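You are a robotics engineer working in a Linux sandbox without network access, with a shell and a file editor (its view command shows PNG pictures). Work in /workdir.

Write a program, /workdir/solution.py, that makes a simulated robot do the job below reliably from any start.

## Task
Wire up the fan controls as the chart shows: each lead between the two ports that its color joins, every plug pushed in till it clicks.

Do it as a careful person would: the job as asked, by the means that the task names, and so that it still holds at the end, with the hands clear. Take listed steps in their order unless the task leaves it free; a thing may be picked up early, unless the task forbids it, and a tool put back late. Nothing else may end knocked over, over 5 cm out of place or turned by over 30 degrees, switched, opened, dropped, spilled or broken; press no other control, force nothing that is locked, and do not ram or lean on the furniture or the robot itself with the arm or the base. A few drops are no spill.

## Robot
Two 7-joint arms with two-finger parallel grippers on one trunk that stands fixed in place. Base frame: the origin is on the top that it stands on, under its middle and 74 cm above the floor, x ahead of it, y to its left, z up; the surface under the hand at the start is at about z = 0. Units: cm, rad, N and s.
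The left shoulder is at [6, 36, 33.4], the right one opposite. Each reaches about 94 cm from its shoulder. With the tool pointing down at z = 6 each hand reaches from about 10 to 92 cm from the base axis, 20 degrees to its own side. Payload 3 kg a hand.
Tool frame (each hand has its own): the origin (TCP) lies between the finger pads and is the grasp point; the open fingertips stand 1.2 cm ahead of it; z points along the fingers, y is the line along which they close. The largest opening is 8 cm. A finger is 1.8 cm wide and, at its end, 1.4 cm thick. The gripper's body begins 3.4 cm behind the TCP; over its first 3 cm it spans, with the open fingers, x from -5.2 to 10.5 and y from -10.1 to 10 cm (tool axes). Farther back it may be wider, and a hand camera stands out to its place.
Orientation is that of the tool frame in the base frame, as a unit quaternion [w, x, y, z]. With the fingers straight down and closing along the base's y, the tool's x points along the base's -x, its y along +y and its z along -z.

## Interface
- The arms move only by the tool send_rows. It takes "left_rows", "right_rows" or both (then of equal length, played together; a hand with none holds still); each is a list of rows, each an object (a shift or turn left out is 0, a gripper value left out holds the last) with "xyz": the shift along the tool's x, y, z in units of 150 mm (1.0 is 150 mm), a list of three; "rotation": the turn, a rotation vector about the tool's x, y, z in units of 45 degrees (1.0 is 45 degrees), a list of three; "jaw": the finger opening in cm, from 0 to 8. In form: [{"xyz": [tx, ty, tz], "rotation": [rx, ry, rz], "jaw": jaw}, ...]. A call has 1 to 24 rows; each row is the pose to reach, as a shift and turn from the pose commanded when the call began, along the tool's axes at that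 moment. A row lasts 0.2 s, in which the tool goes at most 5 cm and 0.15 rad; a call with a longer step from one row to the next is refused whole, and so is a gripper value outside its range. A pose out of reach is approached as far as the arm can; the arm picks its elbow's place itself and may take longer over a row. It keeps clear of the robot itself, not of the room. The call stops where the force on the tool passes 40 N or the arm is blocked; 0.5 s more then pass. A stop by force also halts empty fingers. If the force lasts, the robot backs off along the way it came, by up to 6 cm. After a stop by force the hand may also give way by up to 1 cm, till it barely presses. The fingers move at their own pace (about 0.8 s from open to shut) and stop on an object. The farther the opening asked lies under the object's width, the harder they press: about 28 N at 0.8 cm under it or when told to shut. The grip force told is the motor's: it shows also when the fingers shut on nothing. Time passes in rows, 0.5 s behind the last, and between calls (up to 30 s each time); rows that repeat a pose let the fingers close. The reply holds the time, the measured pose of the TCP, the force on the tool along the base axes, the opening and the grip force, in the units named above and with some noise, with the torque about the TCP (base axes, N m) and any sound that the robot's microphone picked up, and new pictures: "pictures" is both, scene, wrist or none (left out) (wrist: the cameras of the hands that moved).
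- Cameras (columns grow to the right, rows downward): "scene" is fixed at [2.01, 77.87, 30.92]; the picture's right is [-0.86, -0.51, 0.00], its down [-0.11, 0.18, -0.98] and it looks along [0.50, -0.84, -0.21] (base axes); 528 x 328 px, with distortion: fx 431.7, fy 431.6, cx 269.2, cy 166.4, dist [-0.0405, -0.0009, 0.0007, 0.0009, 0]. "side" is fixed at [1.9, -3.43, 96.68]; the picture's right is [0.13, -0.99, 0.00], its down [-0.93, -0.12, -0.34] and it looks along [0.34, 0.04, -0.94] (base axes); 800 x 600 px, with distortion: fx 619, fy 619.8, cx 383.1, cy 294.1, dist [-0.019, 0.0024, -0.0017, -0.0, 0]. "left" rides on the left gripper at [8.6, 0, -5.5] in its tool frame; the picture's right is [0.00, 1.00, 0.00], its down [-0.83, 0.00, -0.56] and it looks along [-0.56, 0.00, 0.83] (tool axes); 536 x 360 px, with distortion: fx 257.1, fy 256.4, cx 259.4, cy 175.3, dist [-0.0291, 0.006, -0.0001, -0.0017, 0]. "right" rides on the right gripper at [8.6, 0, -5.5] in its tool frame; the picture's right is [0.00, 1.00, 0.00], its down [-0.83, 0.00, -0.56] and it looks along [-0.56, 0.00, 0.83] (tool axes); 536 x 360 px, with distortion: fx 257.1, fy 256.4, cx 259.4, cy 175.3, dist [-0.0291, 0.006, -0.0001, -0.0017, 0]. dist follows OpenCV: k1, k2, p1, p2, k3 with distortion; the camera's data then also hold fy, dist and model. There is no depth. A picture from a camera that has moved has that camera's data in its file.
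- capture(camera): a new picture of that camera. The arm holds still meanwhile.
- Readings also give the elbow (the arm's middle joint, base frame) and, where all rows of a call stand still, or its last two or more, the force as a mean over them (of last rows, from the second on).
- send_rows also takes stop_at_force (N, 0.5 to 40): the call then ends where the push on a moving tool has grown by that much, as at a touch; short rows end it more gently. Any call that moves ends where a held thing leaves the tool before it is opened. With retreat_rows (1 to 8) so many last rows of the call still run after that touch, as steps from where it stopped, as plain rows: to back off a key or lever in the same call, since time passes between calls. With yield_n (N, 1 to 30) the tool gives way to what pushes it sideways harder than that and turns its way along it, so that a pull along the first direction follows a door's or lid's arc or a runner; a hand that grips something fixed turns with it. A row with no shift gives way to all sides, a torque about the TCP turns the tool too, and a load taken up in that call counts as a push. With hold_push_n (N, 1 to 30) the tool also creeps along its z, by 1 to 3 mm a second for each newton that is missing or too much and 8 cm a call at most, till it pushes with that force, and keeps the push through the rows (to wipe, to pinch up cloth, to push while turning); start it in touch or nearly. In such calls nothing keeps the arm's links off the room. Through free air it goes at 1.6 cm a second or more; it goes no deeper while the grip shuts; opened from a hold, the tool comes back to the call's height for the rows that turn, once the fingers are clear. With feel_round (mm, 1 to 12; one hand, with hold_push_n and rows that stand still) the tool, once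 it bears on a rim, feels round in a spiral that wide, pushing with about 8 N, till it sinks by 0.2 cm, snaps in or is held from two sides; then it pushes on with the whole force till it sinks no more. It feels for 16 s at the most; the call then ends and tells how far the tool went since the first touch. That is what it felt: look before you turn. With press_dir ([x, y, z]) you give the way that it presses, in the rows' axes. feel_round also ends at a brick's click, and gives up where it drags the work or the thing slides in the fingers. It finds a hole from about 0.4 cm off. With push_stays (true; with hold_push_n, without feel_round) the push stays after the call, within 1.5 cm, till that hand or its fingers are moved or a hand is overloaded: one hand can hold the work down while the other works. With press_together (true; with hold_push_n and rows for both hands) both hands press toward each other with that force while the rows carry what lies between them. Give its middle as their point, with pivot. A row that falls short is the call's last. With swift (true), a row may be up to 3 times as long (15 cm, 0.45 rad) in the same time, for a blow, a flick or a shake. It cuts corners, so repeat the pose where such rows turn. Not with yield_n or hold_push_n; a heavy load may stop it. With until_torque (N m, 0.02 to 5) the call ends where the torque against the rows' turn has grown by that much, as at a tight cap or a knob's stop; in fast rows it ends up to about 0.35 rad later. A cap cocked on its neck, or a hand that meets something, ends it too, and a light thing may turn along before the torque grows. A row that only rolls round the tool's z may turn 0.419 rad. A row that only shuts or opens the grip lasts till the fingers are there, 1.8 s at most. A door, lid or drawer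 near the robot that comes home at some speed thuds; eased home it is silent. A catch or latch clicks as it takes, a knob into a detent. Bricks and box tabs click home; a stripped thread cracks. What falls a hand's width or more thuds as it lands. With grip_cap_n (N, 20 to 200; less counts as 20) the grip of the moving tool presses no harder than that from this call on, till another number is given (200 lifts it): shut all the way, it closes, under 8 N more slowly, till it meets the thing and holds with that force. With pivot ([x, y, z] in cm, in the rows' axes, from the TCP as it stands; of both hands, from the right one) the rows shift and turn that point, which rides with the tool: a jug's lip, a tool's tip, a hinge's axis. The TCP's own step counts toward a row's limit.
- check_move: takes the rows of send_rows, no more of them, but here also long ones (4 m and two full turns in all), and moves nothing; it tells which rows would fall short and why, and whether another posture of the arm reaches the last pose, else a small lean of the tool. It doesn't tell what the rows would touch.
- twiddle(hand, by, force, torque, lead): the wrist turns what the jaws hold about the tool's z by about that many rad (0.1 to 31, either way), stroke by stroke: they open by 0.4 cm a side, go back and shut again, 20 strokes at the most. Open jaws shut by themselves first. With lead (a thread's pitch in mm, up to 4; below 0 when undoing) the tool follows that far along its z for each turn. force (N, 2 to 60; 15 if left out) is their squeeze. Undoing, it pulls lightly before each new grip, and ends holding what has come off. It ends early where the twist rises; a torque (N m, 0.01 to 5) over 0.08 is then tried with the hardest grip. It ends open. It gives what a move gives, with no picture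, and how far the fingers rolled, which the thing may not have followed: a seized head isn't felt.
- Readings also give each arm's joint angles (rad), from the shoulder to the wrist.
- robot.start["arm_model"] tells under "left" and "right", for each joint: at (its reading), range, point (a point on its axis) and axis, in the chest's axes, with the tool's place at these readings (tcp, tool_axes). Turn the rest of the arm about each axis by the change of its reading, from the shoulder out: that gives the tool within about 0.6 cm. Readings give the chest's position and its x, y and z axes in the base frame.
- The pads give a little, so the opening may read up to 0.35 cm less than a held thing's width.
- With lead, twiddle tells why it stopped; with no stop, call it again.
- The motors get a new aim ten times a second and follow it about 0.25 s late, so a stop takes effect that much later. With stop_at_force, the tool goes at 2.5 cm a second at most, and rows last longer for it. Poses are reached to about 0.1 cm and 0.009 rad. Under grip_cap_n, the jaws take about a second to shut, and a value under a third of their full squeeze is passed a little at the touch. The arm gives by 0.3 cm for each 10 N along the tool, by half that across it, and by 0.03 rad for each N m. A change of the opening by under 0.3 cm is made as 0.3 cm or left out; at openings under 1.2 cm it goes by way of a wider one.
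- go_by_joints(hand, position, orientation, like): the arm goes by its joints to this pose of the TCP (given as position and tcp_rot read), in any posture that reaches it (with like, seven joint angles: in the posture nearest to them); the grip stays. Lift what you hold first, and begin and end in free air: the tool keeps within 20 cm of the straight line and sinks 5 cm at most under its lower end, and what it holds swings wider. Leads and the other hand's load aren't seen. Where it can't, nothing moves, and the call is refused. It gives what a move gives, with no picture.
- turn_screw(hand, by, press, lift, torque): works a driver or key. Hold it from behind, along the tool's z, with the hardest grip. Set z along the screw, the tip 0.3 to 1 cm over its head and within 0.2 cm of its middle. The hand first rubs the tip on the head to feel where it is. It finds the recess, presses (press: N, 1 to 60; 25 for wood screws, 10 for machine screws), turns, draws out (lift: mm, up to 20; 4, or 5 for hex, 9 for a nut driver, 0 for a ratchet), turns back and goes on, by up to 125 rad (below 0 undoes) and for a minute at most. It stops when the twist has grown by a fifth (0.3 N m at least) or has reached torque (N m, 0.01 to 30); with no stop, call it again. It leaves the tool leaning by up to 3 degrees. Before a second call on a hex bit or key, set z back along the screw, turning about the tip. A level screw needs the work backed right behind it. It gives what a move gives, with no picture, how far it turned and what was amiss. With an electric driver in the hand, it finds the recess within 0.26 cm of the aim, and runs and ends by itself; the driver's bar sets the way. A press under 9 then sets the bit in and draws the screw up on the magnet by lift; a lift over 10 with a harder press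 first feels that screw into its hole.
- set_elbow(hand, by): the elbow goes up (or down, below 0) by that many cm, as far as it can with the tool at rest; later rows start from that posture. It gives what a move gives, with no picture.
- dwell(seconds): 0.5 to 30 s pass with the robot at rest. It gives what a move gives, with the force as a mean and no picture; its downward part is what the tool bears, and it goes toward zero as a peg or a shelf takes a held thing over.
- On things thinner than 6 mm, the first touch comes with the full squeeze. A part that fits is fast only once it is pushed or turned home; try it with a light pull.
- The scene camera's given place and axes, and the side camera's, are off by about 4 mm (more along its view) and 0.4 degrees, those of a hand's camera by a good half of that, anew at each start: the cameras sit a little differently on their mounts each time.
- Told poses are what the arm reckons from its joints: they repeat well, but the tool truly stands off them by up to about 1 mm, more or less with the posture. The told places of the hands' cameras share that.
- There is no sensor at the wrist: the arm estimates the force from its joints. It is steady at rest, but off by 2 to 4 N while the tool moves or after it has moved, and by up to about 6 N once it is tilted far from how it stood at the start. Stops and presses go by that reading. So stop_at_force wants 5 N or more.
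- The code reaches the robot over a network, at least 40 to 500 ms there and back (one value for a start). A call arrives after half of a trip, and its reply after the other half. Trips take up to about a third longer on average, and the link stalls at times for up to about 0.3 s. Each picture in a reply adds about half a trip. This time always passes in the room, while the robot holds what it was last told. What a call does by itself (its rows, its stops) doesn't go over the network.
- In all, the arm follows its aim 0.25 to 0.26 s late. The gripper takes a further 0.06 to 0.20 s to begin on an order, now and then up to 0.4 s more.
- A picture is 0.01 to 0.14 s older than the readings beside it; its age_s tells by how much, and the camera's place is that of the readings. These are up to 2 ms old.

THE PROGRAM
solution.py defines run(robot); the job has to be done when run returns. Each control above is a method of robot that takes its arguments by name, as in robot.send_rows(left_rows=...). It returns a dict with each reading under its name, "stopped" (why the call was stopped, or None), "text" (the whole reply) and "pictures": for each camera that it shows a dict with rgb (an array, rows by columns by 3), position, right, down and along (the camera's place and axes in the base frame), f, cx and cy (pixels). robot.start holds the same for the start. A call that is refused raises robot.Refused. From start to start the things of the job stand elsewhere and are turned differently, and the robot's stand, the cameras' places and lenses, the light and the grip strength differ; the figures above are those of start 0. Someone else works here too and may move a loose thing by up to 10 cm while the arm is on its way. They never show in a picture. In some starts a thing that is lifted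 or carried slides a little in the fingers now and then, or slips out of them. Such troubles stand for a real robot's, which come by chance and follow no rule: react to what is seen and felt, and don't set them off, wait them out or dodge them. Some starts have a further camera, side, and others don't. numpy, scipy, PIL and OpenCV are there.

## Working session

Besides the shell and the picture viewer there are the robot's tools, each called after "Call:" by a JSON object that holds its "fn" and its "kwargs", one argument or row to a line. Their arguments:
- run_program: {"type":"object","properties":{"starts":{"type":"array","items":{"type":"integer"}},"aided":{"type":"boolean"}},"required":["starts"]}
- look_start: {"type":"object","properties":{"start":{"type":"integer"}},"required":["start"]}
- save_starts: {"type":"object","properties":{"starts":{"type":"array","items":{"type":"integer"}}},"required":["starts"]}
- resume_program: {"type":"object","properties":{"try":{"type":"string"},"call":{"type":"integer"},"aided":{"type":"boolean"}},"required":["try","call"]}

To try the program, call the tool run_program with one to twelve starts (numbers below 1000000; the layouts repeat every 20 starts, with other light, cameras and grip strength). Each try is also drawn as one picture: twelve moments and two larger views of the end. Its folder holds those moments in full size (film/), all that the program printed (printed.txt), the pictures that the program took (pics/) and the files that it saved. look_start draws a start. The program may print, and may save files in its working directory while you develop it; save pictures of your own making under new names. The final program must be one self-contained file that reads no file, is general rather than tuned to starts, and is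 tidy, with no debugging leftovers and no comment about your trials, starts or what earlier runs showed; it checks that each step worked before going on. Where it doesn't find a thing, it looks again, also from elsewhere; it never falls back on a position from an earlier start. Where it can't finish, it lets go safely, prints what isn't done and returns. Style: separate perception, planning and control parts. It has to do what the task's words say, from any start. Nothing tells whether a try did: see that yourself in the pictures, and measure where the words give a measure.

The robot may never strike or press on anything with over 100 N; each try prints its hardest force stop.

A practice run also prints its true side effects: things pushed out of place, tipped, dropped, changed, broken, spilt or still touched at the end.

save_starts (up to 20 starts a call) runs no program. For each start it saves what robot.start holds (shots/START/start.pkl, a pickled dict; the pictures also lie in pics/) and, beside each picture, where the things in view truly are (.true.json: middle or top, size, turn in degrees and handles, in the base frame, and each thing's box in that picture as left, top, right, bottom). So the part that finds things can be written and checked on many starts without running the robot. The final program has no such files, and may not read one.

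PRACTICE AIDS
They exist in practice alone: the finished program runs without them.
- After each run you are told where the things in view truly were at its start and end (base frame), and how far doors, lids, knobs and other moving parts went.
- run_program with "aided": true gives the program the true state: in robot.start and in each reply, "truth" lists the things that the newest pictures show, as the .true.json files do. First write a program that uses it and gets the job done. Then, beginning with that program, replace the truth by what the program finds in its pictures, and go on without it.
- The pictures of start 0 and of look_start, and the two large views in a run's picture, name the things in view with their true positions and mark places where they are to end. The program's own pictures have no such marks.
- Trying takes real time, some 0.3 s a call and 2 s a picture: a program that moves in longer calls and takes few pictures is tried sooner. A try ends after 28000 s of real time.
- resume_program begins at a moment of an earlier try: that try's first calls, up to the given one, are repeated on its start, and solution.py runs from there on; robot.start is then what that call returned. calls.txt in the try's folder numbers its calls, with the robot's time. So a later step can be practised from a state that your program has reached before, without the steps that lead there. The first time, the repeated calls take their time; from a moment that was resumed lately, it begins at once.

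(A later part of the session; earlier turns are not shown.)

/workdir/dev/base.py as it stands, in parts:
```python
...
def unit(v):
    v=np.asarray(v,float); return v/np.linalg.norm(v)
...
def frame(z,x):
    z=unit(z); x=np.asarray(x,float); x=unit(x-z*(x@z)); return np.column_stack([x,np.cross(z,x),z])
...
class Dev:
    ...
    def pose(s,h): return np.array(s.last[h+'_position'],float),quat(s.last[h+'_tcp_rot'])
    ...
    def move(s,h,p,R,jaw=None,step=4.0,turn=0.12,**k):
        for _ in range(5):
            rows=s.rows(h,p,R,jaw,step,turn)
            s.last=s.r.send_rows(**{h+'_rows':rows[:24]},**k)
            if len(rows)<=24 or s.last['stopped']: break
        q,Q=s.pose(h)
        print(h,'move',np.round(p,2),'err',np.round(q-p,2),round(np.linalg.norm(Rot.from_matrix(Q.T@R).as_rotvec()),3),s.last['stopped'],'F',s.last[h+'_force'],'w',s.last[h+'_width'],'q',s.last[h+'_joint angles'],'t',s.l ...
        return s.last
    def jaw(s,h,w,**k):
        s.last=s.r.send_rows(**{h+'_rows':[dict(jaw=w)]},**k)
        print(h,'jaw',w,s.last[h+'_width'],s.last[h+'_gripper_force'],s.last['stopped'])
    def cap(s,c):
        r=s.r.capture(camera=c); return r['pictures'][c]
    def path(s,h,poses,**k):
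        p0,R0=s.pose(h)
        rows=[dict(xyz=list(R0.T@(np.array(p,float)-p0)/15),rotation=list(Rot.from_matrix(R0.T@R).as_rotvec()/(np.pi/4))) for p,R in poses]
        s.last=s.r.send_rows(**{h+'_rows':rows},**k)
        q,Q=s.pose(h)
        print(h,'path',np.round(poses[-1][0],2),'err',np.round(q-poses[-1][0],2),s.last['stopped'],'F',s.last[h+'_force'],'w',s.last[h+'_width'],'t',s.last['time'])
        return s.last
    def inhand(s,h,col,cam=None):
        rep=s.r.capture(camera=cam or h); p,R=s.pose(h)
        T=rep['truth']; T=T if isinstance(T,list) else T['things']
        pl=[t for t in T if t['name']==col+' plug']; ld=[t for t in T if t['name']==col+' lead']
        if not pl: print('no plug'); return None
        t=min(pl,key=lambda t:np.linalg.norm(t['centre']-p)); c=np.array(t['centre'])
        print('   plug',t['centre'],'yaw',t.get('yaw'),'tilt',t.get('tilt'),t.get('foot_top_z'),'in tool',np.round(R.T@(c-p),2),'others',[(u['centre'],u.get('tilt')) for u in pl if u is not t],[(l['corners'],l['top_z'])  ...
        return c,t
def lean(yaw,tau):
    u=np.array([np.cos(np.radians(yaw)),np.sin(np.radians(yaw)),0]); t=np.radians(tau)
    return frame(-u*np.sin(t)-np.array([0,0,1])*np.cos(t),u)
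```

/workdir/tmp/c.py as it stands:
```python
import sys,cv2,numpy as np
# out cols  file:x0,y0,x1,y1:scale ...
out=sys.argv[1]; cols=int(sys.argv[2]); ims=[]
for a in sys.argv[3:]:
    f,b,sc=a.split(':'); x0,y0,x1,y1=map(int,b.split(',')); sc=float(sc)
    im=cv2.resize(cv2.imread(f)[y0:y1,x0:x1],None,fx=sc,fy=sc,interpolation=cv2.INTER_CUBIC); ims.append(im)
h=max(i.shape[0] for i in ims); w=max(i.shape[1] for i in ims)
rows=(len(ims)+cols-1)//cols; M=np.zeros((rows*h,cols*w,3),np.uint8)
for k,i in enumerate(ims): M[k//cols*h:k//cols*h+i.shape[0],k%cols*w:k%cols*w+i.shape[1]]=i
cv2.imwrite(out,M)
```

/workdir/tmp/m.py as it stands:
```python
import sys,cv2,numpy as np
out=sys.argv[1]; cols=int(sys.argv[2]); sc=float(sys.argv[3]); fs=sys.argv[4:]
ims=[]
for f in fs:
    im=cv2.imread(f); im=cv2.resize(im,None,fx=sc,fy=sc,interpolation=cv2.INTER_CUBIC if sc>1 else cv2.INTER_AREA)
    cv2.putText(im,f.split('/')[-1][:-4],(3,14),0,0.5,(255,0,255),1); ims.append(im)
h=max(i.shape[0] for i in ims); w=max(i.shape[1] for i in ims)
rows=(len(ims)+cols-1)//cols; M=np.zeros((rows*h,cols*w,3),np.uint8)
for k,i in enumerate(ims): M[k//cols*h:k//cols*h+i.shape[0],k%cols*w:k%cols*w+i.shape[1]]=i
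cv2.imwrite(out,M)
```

Call:
{"fn": "resume_program", "kwargs": {
  "try": "003_start0",
  "call": 10,
  "aided": true
}}

```text
start 0: the program ran to its end; ended at 31 s after 17 calls; force stops 0; side effects: fw blue lead a is still touched; picture: runs/004_start0/film.png
truly, at the start (base frame, cm): blue lead middle [34.1, 5.0, 0.3]; blue plug middle [35.3, 23.1, 0.6], turned 176.0 degrees; blue plug middle [33.0, -13.2, 0.6], turned -3.0 degrees; green lead middle [38.2, -1.2, 0.3]; green plug middle [37.4, 17.0, 0.6], turned -178.0 degrees; green plug middle [39.0, -19.4, 0.6], turned 3.0 degrees; red lead middle [43.5, 7.7, 0.3]; red plug middle [45.1, 25.8, 0.6], turned 174.0 degrees; red plug middle [42.0, -10.5, 0.6], turned -4.0 degrees; yellow lead middle [44.5, 0.3, 0.3]; yellow plug middle [45.1, 18.4, 0.6], turned 177.0 degrees; yellow plug middle [44.1, -17.9, 0.6], turned -1.0 degrees; black lead middle [53.2, 0.5, 0.4]; black plug middle [48.8, 17.9, 0.6], turned -169.0 degrees; black plug middle [57.7, -16.8, 0.7], turned 1.0 degrees; wiring chart middle [63.4, 10.7, 13.3], turned -92.0 degrees
truly, at the end (base frame, cm): blue lead middle [24.4, -2.6, 9.2]; blue plug middle [25.3, 7.4, 7.2], turned 170.0 degrees; blue plug middle [32.9, -14.1, 1.2], turned 17.0 degrees; green lead middle [38.2, -1.2, 0.3]; green plug middle [37.4, 17.0, 0.6], turned -178.0 degrees; green plug middle [39.0, -19.4, 0.6], turned 3.0 degrees; red lead middle [43.5, 7.7, 0.3]; red plug middle [45.1, 25.8, 0.6], turned 174.0 degrees; red plug middle [42.0, -10.5, 0.6], turned -4.0 degrees; yellow lead middle [44.5, 0.3, 0.3]; yellow plug middle [45.1, 18.4, 0.6], turned 177.0 degrees; yellow plug middle [44.1, -17.9, 0.6], turned -1.0 degrees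; black lead middle [53.2, 0.5, 0.4]; black plug middle [48.8, 17.9, 0.6], turned -169.0 degrees; black plug middle [57.7, -16.8, 0.7], turned 1.0 degrees; wiring chart middle [63.4, 10.7, 13.3], turned -92.0 degrees
left move [32 10 14] err [-0.08  0.04 -0.05] 0.004 None F [1.3, -0.5, -1.3] w 1.18 q [0.756, -0.087, -0.082, 2.754, 0.742, 0.663, -2.316] t 15.2
left move [20  8 12] err [0.02 0.08 0.08] 0.007 None F [0.5, -1.2, 0.3] w 1.18 q [0.829, 0.079, 0.003, 2.642, 0.62, 1.107, -2.796] t 17.5
left move [20.64  8.    5.11] err [ 0.02 -0.01 -0.02] 0.006 None F [-1.0, -1.1, 0.3] w 1.18 q [0.853, 0.309, -0.012, 2.587, 0.707, 0.965, -2.923] t 18.6
   plug [20.2, 7.9, 4.5] yaw 168.0 tilt 46 [2.4, 6.6] in tool [0.09 0.09 0.74] others [([32.6, -14.2, 1.3], 60)] [([[14.6, 3.9, 7.4], [31.5, -12.8, 2.3], [31.5, -12.8, 2.3], [18.8, 7.9, 5.9]], 7.6)]
left path [21.62  8.    5.48] err [-0.45  0.04 -0.17] None F [-9.5, -0.3, 0.5] w 1.18 t 21.0
   plug [20.8, 8.0, 4.7] yaw 167.0 tilt 45 [2.6, 6.9] in tool [0.18 0.05 0.69] others [([32.6, -14.2, 1.3], 60)] [([[15.1, 4.1, 7.7], [31.5, -12.8, 2.3], [31.5, -12.8, 2.3], [19.3, 8.0, 6.2]], 7.8)]
left path [22.19  8.    5.71] err [-0.01  0.01  0.14] None F [-10.2, -0.9, 2.8] w 1.2 t 23.5
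   plug [21.5, 7.9, 5.1] yaw 170.0 tilt 21 [2.7, 7.5] in tool [0.05 0.11 1.01] others [([32.8, -14.1, 1.3], 61)] [([[17.1, 3.9, 10.4], [31.6, -12.7, 2.3], [31.6, -12.7, 2.3], [20.8, 7.9, 7.0]], 10.4)]
left path [22.79  8.    5.79] err [ 0.32 -0.05  0.  ] None F [-3.7, -1.7, 1.2] w 1.2 t 26.0
   plug [22.1, 7.9, 5.0] yaw 170.0 tilt 4 [2.7, 7.3] in tool [-0.17  0.05  1.27] others [([32.9, -14.1, 1.2], 61)] [([[19.0, 3.8, 11.7], [31.7, -12.7, 2.2], [31.7, -12.7, 2.2], [21.9, 7.9, 7.1]], 11.8)]
left move [22.29  8.    5.79] err [ 0.11 -0.01  0.04] 0.011 None F [0.3, -1.5, 1.5] w 1.2 q [0.834, 0.304, -0.026, 2.553, 0.653, 0.998, -2.894] t 27.2
   plug [21.4, 7.9, 5.0] yaw 170.0 tilt 4 [2.7, 7.3] in tool [-0.13  0.1   1.29] others [([32.9, -14.1, 1.2], 61)] [([[18.6, 4.1, 11.6], [31.7, -12.7, 2.2], [31.7, -12.7, 2.2], [21.2, 7.9, 7.1]], 11.7)]
left move [22.29  8.    9.79] err [-0.02  0.04  0.01] 0.006 None F [0.6, -2.7, 0.7] w 1.2 q [0.824, 0.176, -0.03, 2.588, 0.616, 1.075, -2.845] t 28.4
left move [26.3  7.5  8. ] err [ 0.09 -0.01 -0.08] 0.007 None F [-0.1, -1.7, 0.9] w 1.2 q [0.78, 0.304, -0.051, 2.459, 0.576, 1.105, -2.873] t 29.6
   plug [25.3, 7.4, 7.2] yaw 170.0 tilt 4 [4.8, 9.5] in tool [-0.25  0.09  1.28] others [([32.9, -14.1, 1.2], 62)] [([[21.8, 3.6, 13.8], [31.6, -12.7, 2.2], [31.6, -12.7, 2.2], [25.2, 7.4, 9.2]], 13.8)]
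```

```bash
cd /workdir; R=runs/004_start0; python3 tmp/m.py tmp/a.png 3 0.9 $(ls $R/pics/*_{left,scene}.png | grep -v 000_ | sort | sed -n '1p;3p;4p;6p;7p') $R/film/11*.png; tail -3 $R/calls.txt
cat > dev/e4.py <<'E'
def run(robot):
    d=Dev(robot); h='left'
    R=lean(0,49)
    c_t=np.array([-0.25,0.09,1.28]); port=np.array([25.86,7.5,3.3])
    def at(dz): return port+[0,0,2.3+dz]-R@c_t
    d.move(h,at(1.0),R); d.inhand(h,'blue')
    d.move(h,at(0.2),R); d.inhand(h,'blue')
    for dz in (-0.2,-0.4,-0.6,-0.8,-1.0,-1.2,-1.4,-1.6,-1.8):
        d.path(h,[(at(dz),R)]*3); print([l for l in d.last['text'].split('\n') if 'sound' in l or 'click' in l]); d.inhand(h,'blue')
        if 'click' in d.last['text']: print(d.last['text'],d.last.keys()); break
    d.jaw(h,2.6)
    p,_=d.pose(h); d.move(h,p-R[:,2]*8,R); d.inhand(h,'blue')
    d.move(h,[40,30,25],lean(45,10))
    d.cap('scene'); d.inhand(h,'blue','side')
E
cat dev/base.py dev/e4.py > solution.py
```

```text
25 29.8 s capture
26 30.1 s capture
27 30.4 s capture
```

View /workdir/tmp/a.png

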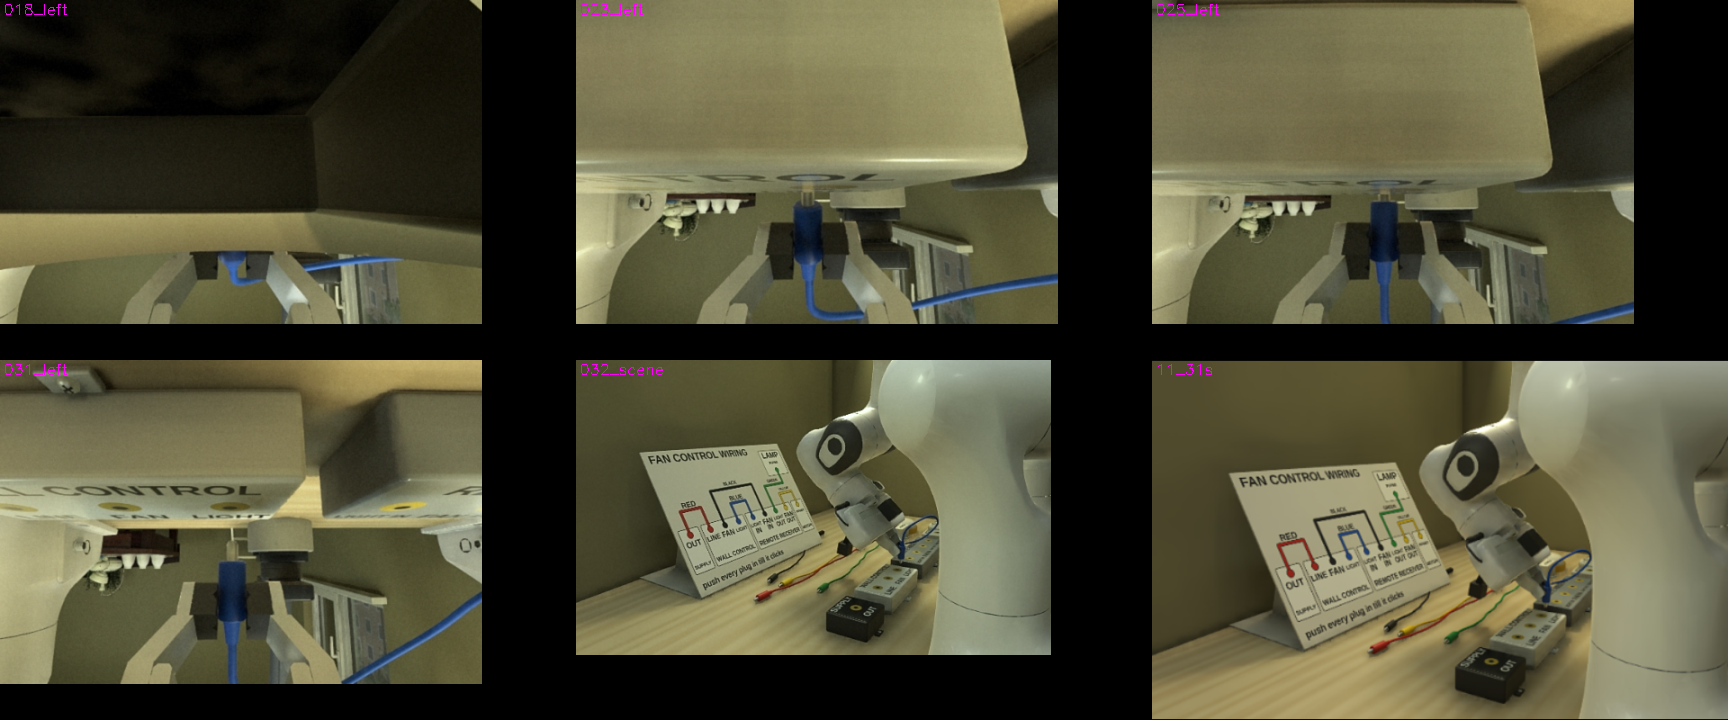

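Call:
{"fn": "resume_program", "kwargs": {
  "try": "004_start0",
  "call": 25,
  "aided": true
}}

```text
start 0: the program ran to its end; ended at 53 s after 28 calls; force stops 0; side effects: none; picture: runs/005_start0/film.png
truly, at the start (base frame, cm): blue lead middle [34.1, 5.0, 0.3]; blue plug middle [35.3, 23.1, 0.6], turned 176.0 degrees; blue plug middle [33.0, -13.2, 0.6], turned -3.0 degrees; green lead middle [38.2, -1.2, 0.3]; green plug middle [37.4, 17.0, 0.6], turned -178.0 degrees; green plug middle [39.0, -19.4, 0.6], turned 3.0 degrees; red lead middle [43.5, 7.7, 0.3]; red plug middle [45.1, 25.8, 0.6], turned 174.0 degrees; red plug middle [42.0, -10.5, 0.6], turned -4.0 degrees; yellow lead middle [44.5, 0.3, 0.3]; yellow plug middle [45.1, 18.4, 0.6], turned 177.0 degrees; yellow plug middle [44.1, -17.9, 0.6], turned -1.0 degrees; black lead middle [53.2, 0.5, 0.4]; black plug middle [48.8, 17.9, 0.6], turned -169.0 degrees; black plug middle [57.7, -16.8, 0.7], turned 1.0 degrees; wiring chart middle [63.4, 10.7, 13.3], turned -92.0 degrees
truly, at the end (base frame, cm): blue lead middle [24.7, -2.4, 8.3]; blue plug middle [26.0, 7.5, 4.7], turned 170.0 degrees; blue plug middle [32.9, -14.1, 1.2], turned 16.0 degrees; green lead middle [38.2, -1.2, 0.3]; green plug middle [37.4, 17.0, 0.6], turned -178.0 degrees; green plug middle [39.0, -19.4, 0.6], turned 3.0 degrees; red lead middle [43.5, 7.7, 0.3]; red plug middle [45.1, 25.8, 0.6], turned 174.0 degrees; red plug middle [42.0, -10.5, 0.6], turned -4.0 degrees; yellow lead middle [44.5, 0.3, 0.3]; yellow plug middle [45.1, 18.4, 0.6], turned 177.0 degrees; yellow plug middle [44.1, -17.9, 0.6], turned -1.0 degrees; black lead middle [53.2, 0.5, 0.4]; black plug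 middle [48.8, 17.9, 0.6], turned -169.0 degrees; black plug middle [57.7, -16.8, 0.7], turned 1.0 degrees; wiring chart middle [63.4, 10.7, 13.3], turned -92.0 degrees
.45] err [ 0.04 -0.02  0.05] None F [-0.4, -4.2, 13.3] w 1.18 t 38.6
[]
   plug [25.9, 7.5, 4.8] yaw 170.0 tilt 2 [2.5, 7.1] in tool [-0.21  0.07  1.31] others [([32.9, -14.1, 1.2], 62)] [([[22.1, 3.8, 12.0], [31.7, -12.8, 2.2], [31.7, -12.8, 2.2], [25.9, 7.5, 6.9]], 12.1)]
left path [26.99  7.59  5.25] err [ 0.02 -0.02  0.19] None F [1.5, -4.1, 20.5] w 1.18 t 40.4
[]
   plug [25.9, 7.5, 4.7] yaw 170.0 tilt 2 [2.4, 7.0] in tool [-0.17  0.07  1.32] others [([32.9, -14.1, 1.2], 62)] [([[22.1, 3.8, 12.0], [31.7, -12.8, 2.2], [31.7, -12.8, 2.2], [25.9, 7.5, 6.8]], 12.1)]
left path [26.99  7.59  5.05] err [ 0.11 -0.03  0.05] None F [1.8, -3.2, 23.0] w 1.18 t 42.0
[]
   plug [26.0, 7.5, 4.7] yaw 170.0 tilt 0 [2.5, 7.0] in tool [-0.42  0.06  1.09] others [([32.9, -14.1, 1.2], 62)] [([[22.3, 3.8, 12.1], [31.7, -12.8, 2.2], [31.7, -12.8, 2.2], [26.0, 7.5, 6.8]], 12.1)]
left path [26.99  7.59  4.85] err [ 0.11 -0.03 -0.02] None F [3.2, -4.9, 23.4] w 1.2 t 43.6
[]
   plug [26.0, 7.5, 4.7] yaw 170.0 tilt 0 [2.5, 7.0] in tool [-0.62  0.07  0.92] others [([32.9, -14.1, 1.2], 62)] [([[22.4, 3.8, 12.1], [31.7, -12.8, 2.2], [31.7, -12.8, 2.2], [26.0, 7.5, 6.8]], 12.2)]
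left path [26.99  7.59  4.65] err [ 0.09 -0.02  0.15] None F [5.4, -5.1, 26.0] w 1.2 t 45.2
[]
   plug [26.0, 7.5, 4.7] yaw 170.0 tilt 0 [2.5, 7.0] in tool [-0.64  0.07  0.88] others [([32.9, -14.1, 1.2], 62)] [([[22.4, 3.8, 12.1], [31.7, -12.8, 2.2], [31.7, -12.8, 2.2], [26.0, 7.5, 6.8]], 12.2)]
left path [26.99  7.59  4.45] err [ 0.1  -0.02  0.35] None F [4.4, -6.2, 36.4] w 1.2 t 46.8
[]
   plug [26.0, 7.5, 4.7] yaw 170.0 tilt 0 [2.5, 7.0] in tool [-0.64  0.07  0.88] others [([32.9, -14.1, 1.2], 62)] [([[22.4, 3.8, 12.1], [31.7, -12.8, 2.2], [31.7, -12.8, 2.2], [26.0, 7.5, 6.8]], 12.2)]
left jaw 2.6 2.58 0.1 None
left move [33.13  7.57 10.05] err [-0.53  0.2  -1.13] 0.012 None F [0.7, -1.8, 0.6] w 2.58 q [0.721, 0.405, -0.105, 2.258, 0.499, 1.285, -2.882] t 49.7
   plug [26.0, 7.5, 4.7] yaw 170.0 tilt 0 [2.5, 7.0] in tool [-1.16  0.36  7.74] others [([32.9, -14.1, 1.2], 62)] [([[22.4, 3.8, 12.1], [31.7, -12.8, 2.2], [31.7, -12.8, 2.2], [26.0, 7.5, 6.8]], 12.2)]
left move [40 30 25] err [-0.05  0.13 -0.15] 0.008 None F [0.5, -0.4, -0.8] w 2.58 q [0.415, -0.475, -0.314, 2.747, 0.007, 0.953, -2.218] t 52.6
   plug [26.0, 7.5, 4.7] yaw 170.0 tilt 0 [2.5, 7.0] in tool [-21.83   6.02  24.49] others [([32.9, -14.1, 1.2], 62)] [([[22.4, 3.8, 12.1], [31.7, -12.8, 2.2], [31.7, -12.8, 2.2], [26.0, 7.5, 6.8]], 12.2)]
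```

```bash
cd /workdir; R=runs/005_start0; cat $R/printed.txt | cut -c1-170;  python3 tmp/m.py tmp/a.png 3 0.9 $(ls $R/pics/*_{left,scene}.png | grep -v 000_ | sort | sed -n '1p;2p' ) $(ls $R/pics/*_{left,scene}.png | grep -v 000_ | sort | tail -3 ); python3 tmp/c.py tmp/b.png 1 $(ls $R/pics/*_side.png | tail -1):150,150,650,450:2
```

```text
left move [26.99  7.59  7.25] err [-0.05  0.05  0.01] 0.006 None F [-0.4, -0.9, 0.7] w 1.2 q [0.754, 0.36, -0.052, 2.409, 0.579, 1.162, -2.901] t 30.9
   plug [25.8, 7.6, 6.6] yaw 170.0 tilt 1 [4.3, 8.8] in tool [-0.25  0.04  1.29] others [([32.9, -14.1, 1.2], 62)] [([[22.9, 4.3, 13.4], [31.6, -12.7, 2.2], [31.6, -12.7,
left move [26.99  7.59  6.45] err [ 0.05 -0.05 -0.  ] 0.005 None F [0.1, -2.3, 0.4] w 1.2 q [0.791, 0.389, -0.084, 2.395, 0.592, 1.162, -2.909] t 32.0
   plug [25.9, 7.5, 5.8] yaw 170.0 tilt 0 [3.5, 8.0] in tool [-0.26  0.04  1.29] others [([32.9, -14.1, 1.2], 62)] [([[22.6, 4.0, 12.9], [31.7, -12.7, 2.2], [31.7, -12.7,
left path [26.99  7.59  6.05] err [ 0.01 -0.05  0.16] None F [0.1, -4.7, 3.8] w 1.18 t 33.6
[]
   plug [25.9, 7.5, 5.5] yaw 170.0 tilt 2 [3.2, 7.8] in tool [-0.18  0.04  1.3 ] others [([32.9, -14.1, 1.2], 62)] [([[22.2, 3.6, 12.6], [31.7, -12.8, 2.2], [31.7, -12.8,
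left path [26.99  7.59  5.85] err [ 0.04 -0.02  0.14] None F [-0.6, -4.3, 10.3] w 1.18 t 35.2
[]
   plug [25.9, 7.5, 5.3] yaw 170.0 tilt 2 [3.0, 7.6] in tool [-0.21  0.07  1.31] others [([32.9, -14.1, 1.2], 62)] [([[22.2, 3.7, 12.5], [31.7, -12.8, 2.2], [31.7, -12.8,
left path [26.99  7.59  5.65] err [ 0.03 -0.01  0.1 ] None F [-0.3, -3.6, 11.8] w 1.18 t 36.8
[]
   plug [25.9, 7.5, 5.0] yaw 171.0 tilt 2 [2.7, 7.3] in tool [-0.17  0.07  1.34] others [([32.9, -14.1, 1.2], 62)] [([[22.2, 3.7, 12.2], [31.7, -12.8, 2.2], [31.7, -12.8,
left path [26.99  7.59  5.45] err [ 0.04 -0.02  0.05] None F [-0.4, -4.2, 13.3] w 1.18 t 38.6
[]
   plug [25.9, 7.5, 4.8] yaw 170.0 tilt 2 [2.5, 7.1] in tool [-0.21  0.07  1.31] others [([32.9, -14.1, 1.2], 62)] [([[22.1, 3.8, 12.0], [31.7, -12.8, 2.2], [31.7, -12.8,
left path [26.99  7.59  5.25] err [ 0.02 -0.02  0.19] None F [1.5, -4.1, 20.5] w 1.18 t 40.4
[]
   plug [25.9, 7.5, 4.7] yaw 170.0 tilt 2 [2.4, 7.0] in tool [-0.17  0.07  1.32] others [([32.9, -14.1, 1.2], 62)] [([[22.1, 3.8, 12.0], [31.7, -12.8, 2.2], [31.7, -12.8,
left path [26.99  7.59  5.05] err [ 0.11 -0.03  0.05] None F [1.8, -3.2, 23.0] w 1.18 t 42.0
[]
   plug [26.0, 7.5, 4.7] yaw 170.0 tilt 0 [2.5, 7.0] in tool [-0.42  0.06  1.09] others [([32.9, -14.1, 1.2], 62)] [([[22.3, 3.8, 12.1], [31.7, -12.8, 2.2], [31.7, -12.8,
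left path [26.99  7.59  4.85] err [ 0.11 -0.03 -0.02] None F [3.2, -4.9, 23.4] w 1.2 t 43.6
[]
   plug [26.0, 7.5, 4.7] yaw 170.0 tilt 0 [2.5, 7.0] in tool [-0.62  0.07  0.92] others [([32.9, -14.1, 1.2], 62)] [([[22.4, 3.8, 12.1], [31.7, -12.8, 2.2], [31.7, -12.8,
left path [26.99  7.59  4.65] err [ 0.09 -0.02  0.15] None F [5.4, -5.1, 26.0] w 1.2 t 45.2
[]
   plug [26.0, 7.5, 4.7] yaw 170.0 tilt 0 [2.5, 7.0] in tool [-0.64  0.07  0.88] others [([32.9, -14.1, 1.2], 62)] [([[22.4, 3.8, 12.1], [31.7, -12.8, 2.2], [31.7, -12.8,
left path [26.99  7.59  4.45] err [ 0.1  -0.02  0.35] None F [4.4, -6.2, 36.4] w 1.2 t 46.8
[]
   plug [26.0, 7.5, 4.7] yaw 170.0 tilt 0 [2.5, 7.0] in tool [-0.64  0.07  0.88] others [([32.9, -14.1, 1.2], 62)] [([[22.4, 3.8, 12.1], [31.7, -12.8, 2.2], [31.7, -12.8,
left jaw 2.6 2.58 0.1 None
left move [33.13  7.57 10.05] err [-0.53  0.2  -1.13] 0.012 None F [0.7, -1.8, 0.6] w 2.58 q [0.721, 0.405, -0.105, 2.258, 0.499, 1.285, -2.882] t 49.7
   plug [26.0, 7.5, 4.7] yaw 170.0 tilt 0 [2.5, 7.0] in tool [-1.16  0.36  7.74] others [([32.9, -14.1, 1.2], 62)] [([[22.4, 3.8, 12.1], [31.7, -12.8, 2.2], [31.7, -12.8,
left move [40 30 25] err [-0.05  0.13 -0.15] 0.008 None F [0.5, -0.4, -0.8] w 2.58 q [0.415, -0.475, -0.314, 2.747, 0.007, 0.953, -2.218] t 52.6
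   plug [26.0, 7.5, 4.7] yaw 170.0 tilt 0 [2.5, 7.0] in tool [-21.83   6.02  24.49] others [([32.9, -14.1, 1.2], 62)] [([[22.4, 3.8, 12.1], [31.7, -12.8, 2.2], [31.7, -12
```

```bash
cd /workdir; cat >> dev/base.py <<'E'
def extra(rep):
    return [l for l in rep['text'].split('\n') if not l.startswith(('left','right','time','chest'))],[ (k,rep[k]) for k in rep if not k.startswith(('left','right','time','chest','text','pictures','truth','stopped'))]
E
cat > dev/e4.py <<'E'
def run(robot):
    d=Dev(robot); h='left'
    R=lean(0,49)
    c_t=np.array([-0.25,0.06,1.29]); port=np.array([25.95,7.5,3.4])
    def at(dz): return port+[0,0,2.3+dz]-R@c_t
    d.move(h,at(0.2),R)
    dn=R.T@[0,0,-1]
    for i in range(16):
        d.last=robot.send_rows(left_rows=[dict(xyz=list(dn*0.1/15))]*3)
        print(i,d.last['left_position'],d.last['left_force'],extra(d.last))
    d.inhand(h,'blue')
    for i in range(14):
        d.last=robot.send_rows(left_rows=[dict(xyz=list(-dn*0.15/15))]*3)
        print(i,d.last['left_position'],d.last['left_force'],extra(d.last))
    d.inhand(h,'blue')
E
cat dev/base.py dev/e4.py > solution.py
```

```text
(no output)
```

View /workdir/tmp/a.png

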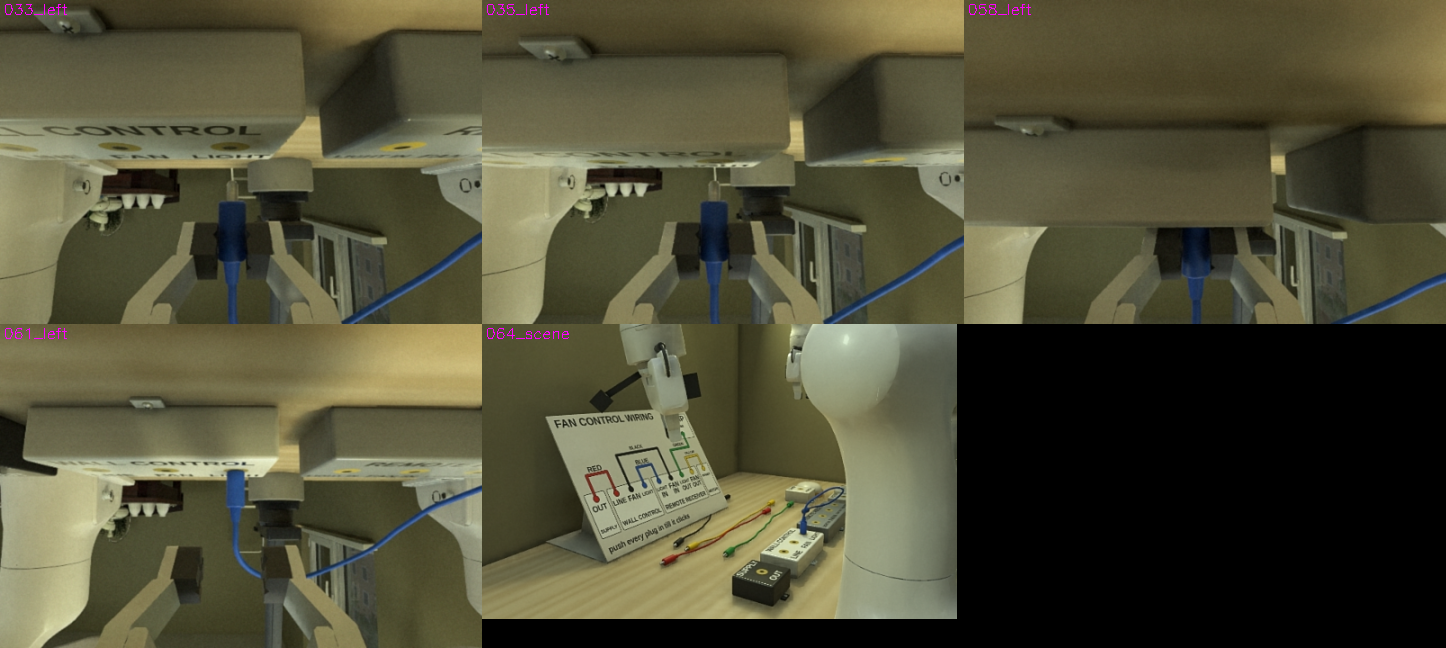

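Call:
{"fn": "resume_program", "kwargs": {
  "try": "004_start0",
  "call": 25,
  "aided": true
}}

```text
start 0: the program ran to its end; ended at 71 s after 33 calls; force stops 0; side effects: fw blue lead a is still touched; picture: runs/006_start0/film.png
truly, at the start (base frame, cm): blue lead middle [34.1, 5.0, 0.3]; blue plug middle [35.3, 23.1, 0.6], turned 176.0 degrees; blue plug middle [33.0, -13.2, 0.6], turned -3.0 degrees; green lead middle [38.2, -1.2, 0.3]; green plug middle [37.4, 17.0, 0.6], turned -178.0 degrees; green plug middle [39.0, -19.4, 0.6], turned 3.0 degrees; red lead middle [43.5, 7.7, 0.3]; red plug middle [45.1, 25.8, 0.6], turned 174.0 degrees; red plug middle [42.0, -10.5, 0.6], turned -4.0 degrees; yellow lead middle [44.5, 0.3, 0.3]; yellow plug middle [45.1, 18.4, 0.6], turned 177.0 degrees; yellow plug middle [44.1, -17.9, 0.6], turned -1.0 degrees; black lead middle [53.2, 0.5, 0.4]; black plug middle [48.8, 17.9, 0.6], turned -169.0 degrees; black plug middle [57.7, -16.8, 0.7], turned 1.0 degrees; wiring chart middle [63.4, 10.7, 13.3], turned -92.0 degrees
truly, at the end (base frame, cm): blue lead middle [24.7, -2.5, 8.9]; blue plug middle [26.0, 7.5, 6.2], turned 170.0 degrees; blue plug middle [32.9, -14.1, 1.2], turned 16.0 degrees; green lead middle [38.2, -1.2, 0.3]; green plug middle [37.4, 17.0, 0.6], turned -178.0 degrees; green plug middle [39.0, -19.4, 0.6], turned 3.0 degrees; red lead middle [43.5, 7.7, 0.3]; red plug middle [45.1, 25.8, 0.6], turned 174.0 degrees; red plug middle [42.0, -10.5, 0.6], turned -4.0 degrees; yellow lead middle [44.5, 0.3, 0.3]; yellow plug middle [45.1, 18.4, 0.6], turned 177.0 degrees; yellow plug middle [44.1, -17.9, 0.6], turned -1.0 degrees; black lead middle [53.2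, 0.5, 0.4]; black plug middle [48.8, 17.9, 0.6], turned -169.0 degrees; black plug middle [57.7, -16.8, 0.7], turned 1.0 degrees; wiring chart middle [63.4, 10.7, 13.3], turned -92.0 degrees
left move [27.09  7.56  6.56] err [-0.05  0.    0.01] 0.002 None F [-0.3, -1.0, 0.7] w 1.2 q [0.752, 0.384, -0.051, 2.396, 0.581, 1.157, -2.906] t 30.8
0 [27.05, 7.57, 6.47] [0.0, -1.4, 0.8] ([], [])
1 [27.07, 7.6, 6.35] [0.0, -1.0, 1.5] ([], [])
2 [27.04, 7.58, 6.29] [-0.3, -1.3, 2.8] ([], [])
3 [27.07, 7.58, 6.22] [-0.6, -1.4, 4.5] ([], [])
4 [27.04, 7.57, 6.16] [-1.1, -1.4, 5.8] ([], [])
5 [27.04, 7.57, 6.11] [-1.4, -1.5, 7.3] ([], [])
6 [27.07, 7.58, 6.03] [-1.6, -1.5, 8.5] ([], [])
7 [27.06, 7.59, 5.98] [-1.8, -1.1, 10.9] ([], [])
8 [27.07, 7.59, 5.94] [-2.2, -0.9, 13.2] ([], [])
9 [27.08, 7.57, 5.88] [-2.2, -0.9, 15.3] ([], [])
10 [27.15, 7.59, 5.81] [-2.0, -1.1, 18.5] ([], [])
11 [27.12, 7.56, 5.62] [-0.5, 0.0, 14.9] ([], [])
12 [27.13, 7.57, 5.59] [-0.4, 0.2, 15.0] ([], [])
13 [27.12, 7.57, 5.45] [-0.5, 0.3, 15.2] (['heard: snap'], [('heard', 'snap')])
14 [27.12, 7.57, 5.42] [-0.7, 0.6, 16.3] ([], [])
15 [27.12, 7.56, 5.41] [-1.5, 1.3, 21.0] ([], [])
   plug [26.0, 7.5, 4.7] yaw 170.0 tilt 0 [2.5, 7.0] in tool [-0.19  0.06  1.31] others [([32.9, -14.1, 1.2], 62)] [([[22.5, 3.8, 12.1], [31.7, -12.8, 2.2], [31.7, -12.8, 2.2], [26.0, 7.5, 6.8]], 12.2)]
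0 [27.11, 7.56, 5.41] [-0.9, 0.8, 17.3] ([], [])
1 [27.11, 7.56, 5.41] [-2.0, -1.3, 14.0] ([], [])
2 [27.11, 7.57, 5.42] [-0.7, -2.5, 6.5] ([], [])
3 [27.1, 7.57, 5.42] [-0.4, -2.4, 2.6] ([], [])
4 [27.09, 7.57, 5.43] [1.6, -2.5, -6.6] ([], [])
5 [27.05, 7.58, 5.45] [2.3, -1.9, -10.9] ([], [])
6 [27.0, 7.59, 5.66] [2.3, -1.5, -11.3] ([], [])
7 [27.0, 7.57, 5.79] [-1.1, -0.1, -10.7] ([], [])
8 [27.0, 7.58, 6.22] [-0.5, 0.3, 2.5] (['heard: pop'], [('heard', 'pop')])
9 [27.04, 7.6, 6.35] [-1.3, -0.1, 2.2] ([], [])
10 [27.04, 7.59, 6.46] [0.0, -0.7, 1.8] ([], [])
11 [27.04, 7.6, 6.63] [0.1, -0.3, 1.5] ([], [])
12 [27.09, 7.51, 6.83] [0.1, -0.2, 1.9] ([], [])
13 [27.11, 7.53, 6.94] [0.0, -0.2, 1.9] ([], [])
   plug [26.0, 7.5, 6.2] yaw 170.0 tilt 1 [3.9, 8.5] in tool [-0.17  0.03  1.32] others [([32.9, -14.1, 1.2], 62)] [([[22.6, 3.9, 13.2], [31.7, -12.8, 2.2], [31.7, -12.8, 2.2], [26.0, 7.5, 8.3]], 13.3)]
```

```bash
cd /workdir; cat > dev/e5.py <<'E'
def run(robot):
    d=Dev(robot); h='left'
    c_t=np.array([-0.25,0.06,1.29]); port=np.array([25.98,7.5,3.4])
    R0=lean(0,49); a_t=R0.T@[0,0,-1]; tip_t=c_t+2.3*a_t
    import io,contextlib
    def trial(dx,dy,tilt=0,roll=0,full=False):
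        R=Rot.from_rotvec([np.radians(roll),0,0]).as_matrix()@lean(0,49+tilt)
        a=R@a_t
        with contextlib.redirect_stdout(io.StringIO()):
            for _ in range(2): d.move(h,port+[dx,dy,0]-0.4*a-R@tip_t,R)
        p0,_=d.pose(h)
        n=12
        rows=[dict(xyz=list(a_t*0.15*(i+1)/15)) for i in range(n)]
        d.last=robot.send_rows(left_rows=rows,stop_at_force=20 if full else 7)
        p,_=d.pose(h)
        print((dx,dy,tilt,roll),'moved',np.round(p-p0,2),'F',d.last['left_force'],d.last.get('heard'),bool(d.last['stopped']))
        d.last=robot.send_rows(left_rows=[dict(xyz=list(-a_t*0.5*(i+1)/15)) for i in range(4)])
        if d.last.get('heard'): print('    ',d.last.get('heard'))
    for dx in (0,0.15,0.3,0.45,0.6,-0.15,-0.3,-0.45): trial(dx,0)
    d.inhand(h,'blue')
    for dy in (0.15,0.3,0.45,-0.3): trial(0,dy)
    d.inhand(h,'blue')
    for dx,dy,t,r in ((0,0,0,0),(0,0.2,0,0),(0,0,0,5),(0,0,0,10),(0,0,-5,0),(0,0,-10,0),(0.2,0,0,0)):
        trial(dx,dy,t,r,True); d.inhand(h,'blue')
E
cat dev/base.py dev/e5.py > solution.py
```

```text
(no output)
```

Call:
{"fn": "resume_program", "kwargs": {
  "try": "004_start0",
  "call": 25,
  "aided": true
}}

```text
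start 0: the program ran to its end; ended at 141 s after 85 calls; force stops 0; side effects: fw blue lead a is still touched; fw blue lead is still touched; picture: runs/007_start0/film.png
truly, at the start (base frame, cm): blue lead middle [34.1, 5.0, 0.3]; blue plug middle [35.3, 23.1, 0.6], turned 176.0 degrees; blue plug middle [33.0, -13.2, 0.6], turned -3.0 degrees; green lead middle [38.2, -1.2, 0.3]; green plug middle [37.4, 17.0, 0.6], turned -178.0 degrees; green plug middle [39.0, -19.4, 0.6], turned 3.0 degrees; red lead middle [43.5, 7.7, 0.3]; red plug middle [45.1, 25.8, 0.6], turned 174.0 degrees; red plug middle [42.0, -10.5, 0.6], turned -4.0 degrees; yellow lead middle [44.5, 0.3, 0.3]; yellow plug middle [45.1, 18.4, 0.6], turned 177.0 degrees; yellow plug middle [44.1, -17.9, 0.6], turned -1.0 degrees; black lead middle [53.2, 0.5, 0.4]; black plug middle [48.8, 17.9, 0.6], turned -169.0 degrees; black plug middle [57.7, -16.8, 0.7], turned 1.0 degrees; wiring chart middle [63.4, 10.7, 13.3], turned -92.0 degrees
truly, at the end (base frame, cm): blue lead middle [27.5, -3.8, 8.6]; blue plug middle [25.7, 7.5, 6.8], turned 164.0 degrees; blue plug middle [34.3, -15.6, 1.1], turned 50.0 degrees; green lead middle [38.2, -1.2, 0.3]; green plug middle [37.4, 17.0, 0.6], turned -178.0 degrees; green plug middle [39.0, -19.4, 0.6], turned 3.0 degrees; red lead middle [43.5, 7.7, 0.3]; red plug middle [45.1, 25.8, 0.6], turned 174.0 degrees; red plug middle [42.0, -10.5, 0.6], turned -4.0 degrees; yellow lead middle [44.5, 0.3, 0.3]; yellow plug middle [45.1, 18.4, 0.6], turned 177.0 degrees; yellow plug middle [44.1, -17.9, 0.6], turned -1.0 degrees; black lead middle [53.2, 0.5, 0.4]; black plug middle [48.8, 17.9, 0.6], turned -169.0 degrees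; black plug middle [57.7, -16.8, 0.7], turned 1.0 degrees; wiring chart middle [63.4, 10.7, 13.3], turned -92.0 degrees
 62)] [([[24.6, 5.5, 14.0], [31.7, -12.8, 2.2], [31.7, -12.8, 2.2], [26.0, 7.5, 11.0]], 14.9)]
(0, 0.15, 0, 0) moved [-0.02 -0.01 -0.42] F [-0.1, -1.9, 2.3] None True
(0, 0.3, 0, 0) moved [ 0.12 -0.1  -0.39] F [0.8, -1.2, 0.9] None True
(0, 0.45, 0, 0) moved [ 0.05 -0.05 -0.54] F [0.6, -2.5, 1.9] None True
(0, -0.3, 0, 0) moved [ 0.01 -0.04 -0.45] F [0.9, -0.8, 2.7] None True
   plug [25.9, 7.2, 7.6] yaw 170.0 tilt 11 [5.2, 10.0] in tool [-0.31  0.04  1.38] others [([32.9, -14.2, 1.2], 63)] [([[25.1, 5.2, 14.1], [31.7, -12.8, 2.2], [31.7, -12.8, 2.2], [26.5, 7.2, 11.0]], 15.0)]
(0, 0, 0, 0) moved [ 0.27  0.01 -0.66] F [1.1, -1.3, 2.6] None True
   plug [26.1, 7.5, 7.7] yaw 170.0 tilt 18 [5.3, 10.1] in tool [-0.46  0.02  1.31] others [([33.0, -14.2, 1.2], 63)] [([[26.7, 7.5, 9.6], [31.7, -12.9, 2.1], [31.7, -12.9, 2.1], [27.2, 7.4, 11.4]], 15.2)]
(0, 0.2, 0, 0) moved [ 0.44  0.02 -0.98] F [0.7, -1.4, 0.5] None True
   plug [26.2, 7.7, 7.4] yaw 169.0 tilt 30 [5.1, 9.8] in tool [-0.6   0.05  1.35] others [([33.1, -14.3, 1.2], 64)] [([[27.2, 7.7, 9.2], [31.8, -13.0, 2.1], [31.8, -13.0, 2.1], [28.0, 7.7, 10.9]], 15.0)]
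(0, 0, 0, 5) moved [ 0.46  0.07 -1.43] F [6.7, -1.6, 11.3] None False
   plug [25.6, 7.2, 6.7] yaw 170.0 tilt 45 [4.6, 8.8] in tool [-0.9   0.01  1.33] others [([33.8, -14.9, 1.1], 65)] [([[27.1, 7.1, 8.2], [28.9, -11.5, 4.0], [32.3, -13.8, 2.0], [28.4, 6.7, 10.0]], 13.8)]
(0, 0, 0, 10) moved [ 0.19  0.23 -1.6 ] F [1.9, -2.7, 8.3] None False
   plug [25.5, 7.0, 6.7] yaw 175.0 tilt 49 [4.7, 8.7] in tool [-0.88 -0.03  1.3 ] others [([34.4, -15.6, 1.1], 66)] [([[27.0, 6.7, 8.1], [28.7, -12.5, 4.0], [32.7, -14.6, 2.0], [28.2, 6.4, 9.4]], 13.1)]
(0, 0, -5, 0) moved [ 0.29 -0.03 -1.51] F [1.8, -1.9, 7.7] None False
   plug [25.2, 7.5, 6.8] yaw 165.0 tilt 46 [4.7, 9.0] in tool [-0.96  0.05  1.34] others [([34.3, -15.6, 1.1], 66)] [([[26.7, 7.5, 8.3], [29.8, -13.1, 3.5], [32.7, -14.7, 2.0], [27.8, 7.5, 9.7]], 13.3)]
(0, 0, -10, 0) moved [ 0.45  0.03 -1.51] F [3.4, -0.8, 8.4] None False
   plug [24.8, 7.6, 6.7] yaw 164.0 tilt 48 [4.7, 8.8] in tool [-1.01 -0.02  1.29] others [([34.3, -15.6, 1.1], 66)] [([[26.4, 7.5, 8.1], [29.8, -13.1, 3.5], [32.7, -14.8, 2.0], [27.4, 7.5, 9.6]], 12.9)]
(0.2, 0, 0, 0) moved [-0.01  0.   -1.82] F [0.2, -2.3, 1.4] None False
   plug [25.7, 7.5, 6.8] yaw 164.0 tilt 53 [4.9, 8.8] in tool [-0.94  0.07  1.25] others [([34.3, -15.6, 1.1], 66)] [([[27.3, 7.5, 8.0], [29.4, -12.9, 3.7], [32.7, -14.7, 2.0], [28.6, 7.5, 9.3]], 12.9)]
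```

```bash
cd /workdir; cat runs/007_start0/printed.txt | cut -c1-110
```

```text
(0, 0, 0, 0) moved [-0.03 -0.04 -0.82] F [1.1, -2.2, -0.4] None True
(0.15, 0, 0, 0) moved [-0.02  0.02 -0.69] F [2.6, -1.7, -0.5] None True
(0.3, 0, 0, 0) moved [-0.01  0.01 -0.66] F [1.0, -1.2, 1.4] None True
(0.45, 0, 0, 0) moved [-0.02  0.   -0.7 ] F [0.1, -1.1, 2.4] None True
(0.6, 0, 0, 0) moved [ 0.01 -0.01 -0.35] F [1.3, -2.6, 0.9] None True
(-0.15, 0, 0, 0) moved [ 0.03 -0.04 -0.46] F [1.9, -1.5, 1.8] None True
(-0.3, 0, 0, 0) moved [ 0.01 -0.03 -0.49] F [1.5, -1.6, 2.3] None True
(-0.45, 0, 0, 0) moved [ 0.03  0.   -0.44] F [0.3, -1.2, 2.3] None True
   plug [25.4, 7.5, 7.6] yaw 170.0 tilt 10 [5.2, 10.0] in tool [-0.3   0.06  1.41] others [([32.9, -14.2, 1.2]
(0, 0.15, 0, 0) moved [-0.02 -0.01 -0.42] F [-0.1, -1.9, 2.3] None True
(0, 0.3, 0, 0) moved [ 0.12 -0.1  -0.39] F [0.8, -1.2, 0.9] None True
(0, 0.45, 0, 0) moved [ 0.05 -0.05 -0.54] F [0.6, -2.5, 1.9] None True
(0, -0.3, 0, 0) moved [ 0.01 -0.04 -0.45] F [0.9, -0.8, 2.7] None True
   plug [25.9, 7.2, 7.6] yaw 170.0 tilt 11 [5.2, 10.0] in tool [-0.31  0.04  1.38] others [([32.9, -14.2, 1.2]
(0, 0, 0, 0) moved [ 0.27  0.01 -0.66] F [1.1, -1.3, 2.6] None True
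   plug [26.1, 7.5, 7.7] yaw 170.0 tilt 18 [5.3, 10.1] in tool [-0.46  0.02  1.31] others [([33.0, -14.2, 1.2]
(0, 0.2, 0, 0) moved [ 0.44  0.02 -0.98] F [0.7, -1.4, 0.5] None True
   plug [26.2, 7.7, 7.4] yaw 169.0 tilt 30 [5.1, 9.8] in tool [-0.6   0.05  1.35] others [([33.1, -14.3, 1.2],
(0, 0, 0, 5) moved [ 0.46  0.07 -1.43] F [6.7, -1.6, 11.3] None False
   plug [25.6, 7.2, 6.7] yaw 170.0 tilt 45 [4.6, 8.8] in tool [-0.9   0.01  1.33] others [([33.8, -14.9, 1.1],
(0, 0, 0, 10) moved [ 0.19  0.23 -1.6 ] F [1.9, -2.7, 8.3] None False
   plug [25.5, 7.0, 6.7] yaw 175.0 tilt 49 [4.7, 8.7] in tool [-0.88 -0.03  1.3 ] others [([34.4, -15.6, 1.1],
(0, 0, -5, 0) moved [ 0.29 -0.03 -1.51] F [1.8, -1.9, 7.7] None False
   plug [25.2, 7.5, 6.8] yaw 165.0 tilt 46 [4.7, 9.0] in tool [-0.96  0.05  1.34] others [([34.3, -15.6, 1.1],
(0, 0, -10, 0) moved [ 0.45  0.03 -1.51] F [3.4, -0.8, 8.4] None False
   plug [24.8, 7.6, 6.7] yaw 164.0 tilt 48 [4.7, 8.8] in tool [-1.01 -0.02  1.29] others [([34.3, -15.6, 1.1],
(0.2, 0, 0, 0) moved [-0.01  0.   -1.82] F [0.2, -2.3, 1.4] None False
   plug [25.7, 7.5, 6.8] yaw 164.0 tilt 53 [4.9, 8.8] in tool [-0.94  0.07  1.25] others [([34.3, -15.6, 1.1],
```

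```bash
cd /workdir; cat > dev/e6.py <<'E'
def grip_frame(a,y,th):
    a=unit(a); y=unit(y-a*(a@y)); n=np.cross(a,y)   # n: from the hand towards the plug
    th=np.radians(th); z=np.cos(th)*a+np.sin(th)*n; x=-np.sin(th)*a+np.cos(th)*n
    return np.column_stack([x,np.cross(z,x),z])
def run(robot):
    d=Dev(robot); h='left'; TH=72
    D=frame([0,0,-1],[-1,0,0]); dn=np.array([0,0,-1.])
    d.move('right',[32,-42,42],D)
    a=np.array([np.cos(np.radians(-93)),np.sin(np.radians(-93)),0])
    R=grip_frame(a,np.cross(dn,a),TH); rear_t=np.array([0.88,0,0.62]); a_t=R.T@a
    p=np.array([33.0,-13.2,0.65])-1.3*a-R@rear_t
    d.move(h,[42,10,28],D)
    d.move(h,p+[0,0,10],R,jaw=2.6); d.cap(h)
    d.move(h,p+[0,0,1],R); d.cap(h)
    d.move(h,p+[0,0,-0.5],R,stop_at_force=6,step=0.2)
    q,_=d.pose(h); d.move(h,q+[0,0,0.08],R)
    d.jaw(h,0); d.inhand(h,'blue')
    d.move(h,p+[2,4,12],R); c,t=d.inhand(h,'blue')
    q,Q=d.pose(h); c_t=Q.T@(c-q)
    R2=grip_frame(dn,np.cross([-1,0,0],dn),TH); print(R2)
    port=np.array([25.92,-0.3,3.4])
    def at(dz): return port+[0,0,2.3+dz]-R2@c_t
    d.move(h,at(8)+[3,0,0],R2); d.inhand(h,'blue'); d.cap('scene')
    d.move(h,at(3)+[0,2,0],R2); d.inhand(h,'blue')
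    d.move(h,at(0.5),R2); d.inhand(h,'blue'); d.cap('side')
    for i in range(10):
        d.last=robot.send_rows(left_rows=[dict(xyz=list(a_t*0.2/15))]*3)
        print(i,d.last['left_position'],d.last['left_force'],d.last['left_ft_torque'],d.last.get('heard'))
        if d.last.get('heard'): break
    d.inhand(h,'blue'); d.cap('scene')
    d.last=robot.send_rows(left_rows=[dict(xyz=list(-a_t*0.3/15),jaw=2.4)]*5)
    q,_=d.pose(h); d.move(h,q+[5,0,3],R2); d.inhand(h,'blue')
    d.move(h,[42,10,28],D); d.cap('scene'); d.inhand(h,'blue','side')
E
cat dev/base.py dev/e6.py > solution.py
```

```text
(no output)
```

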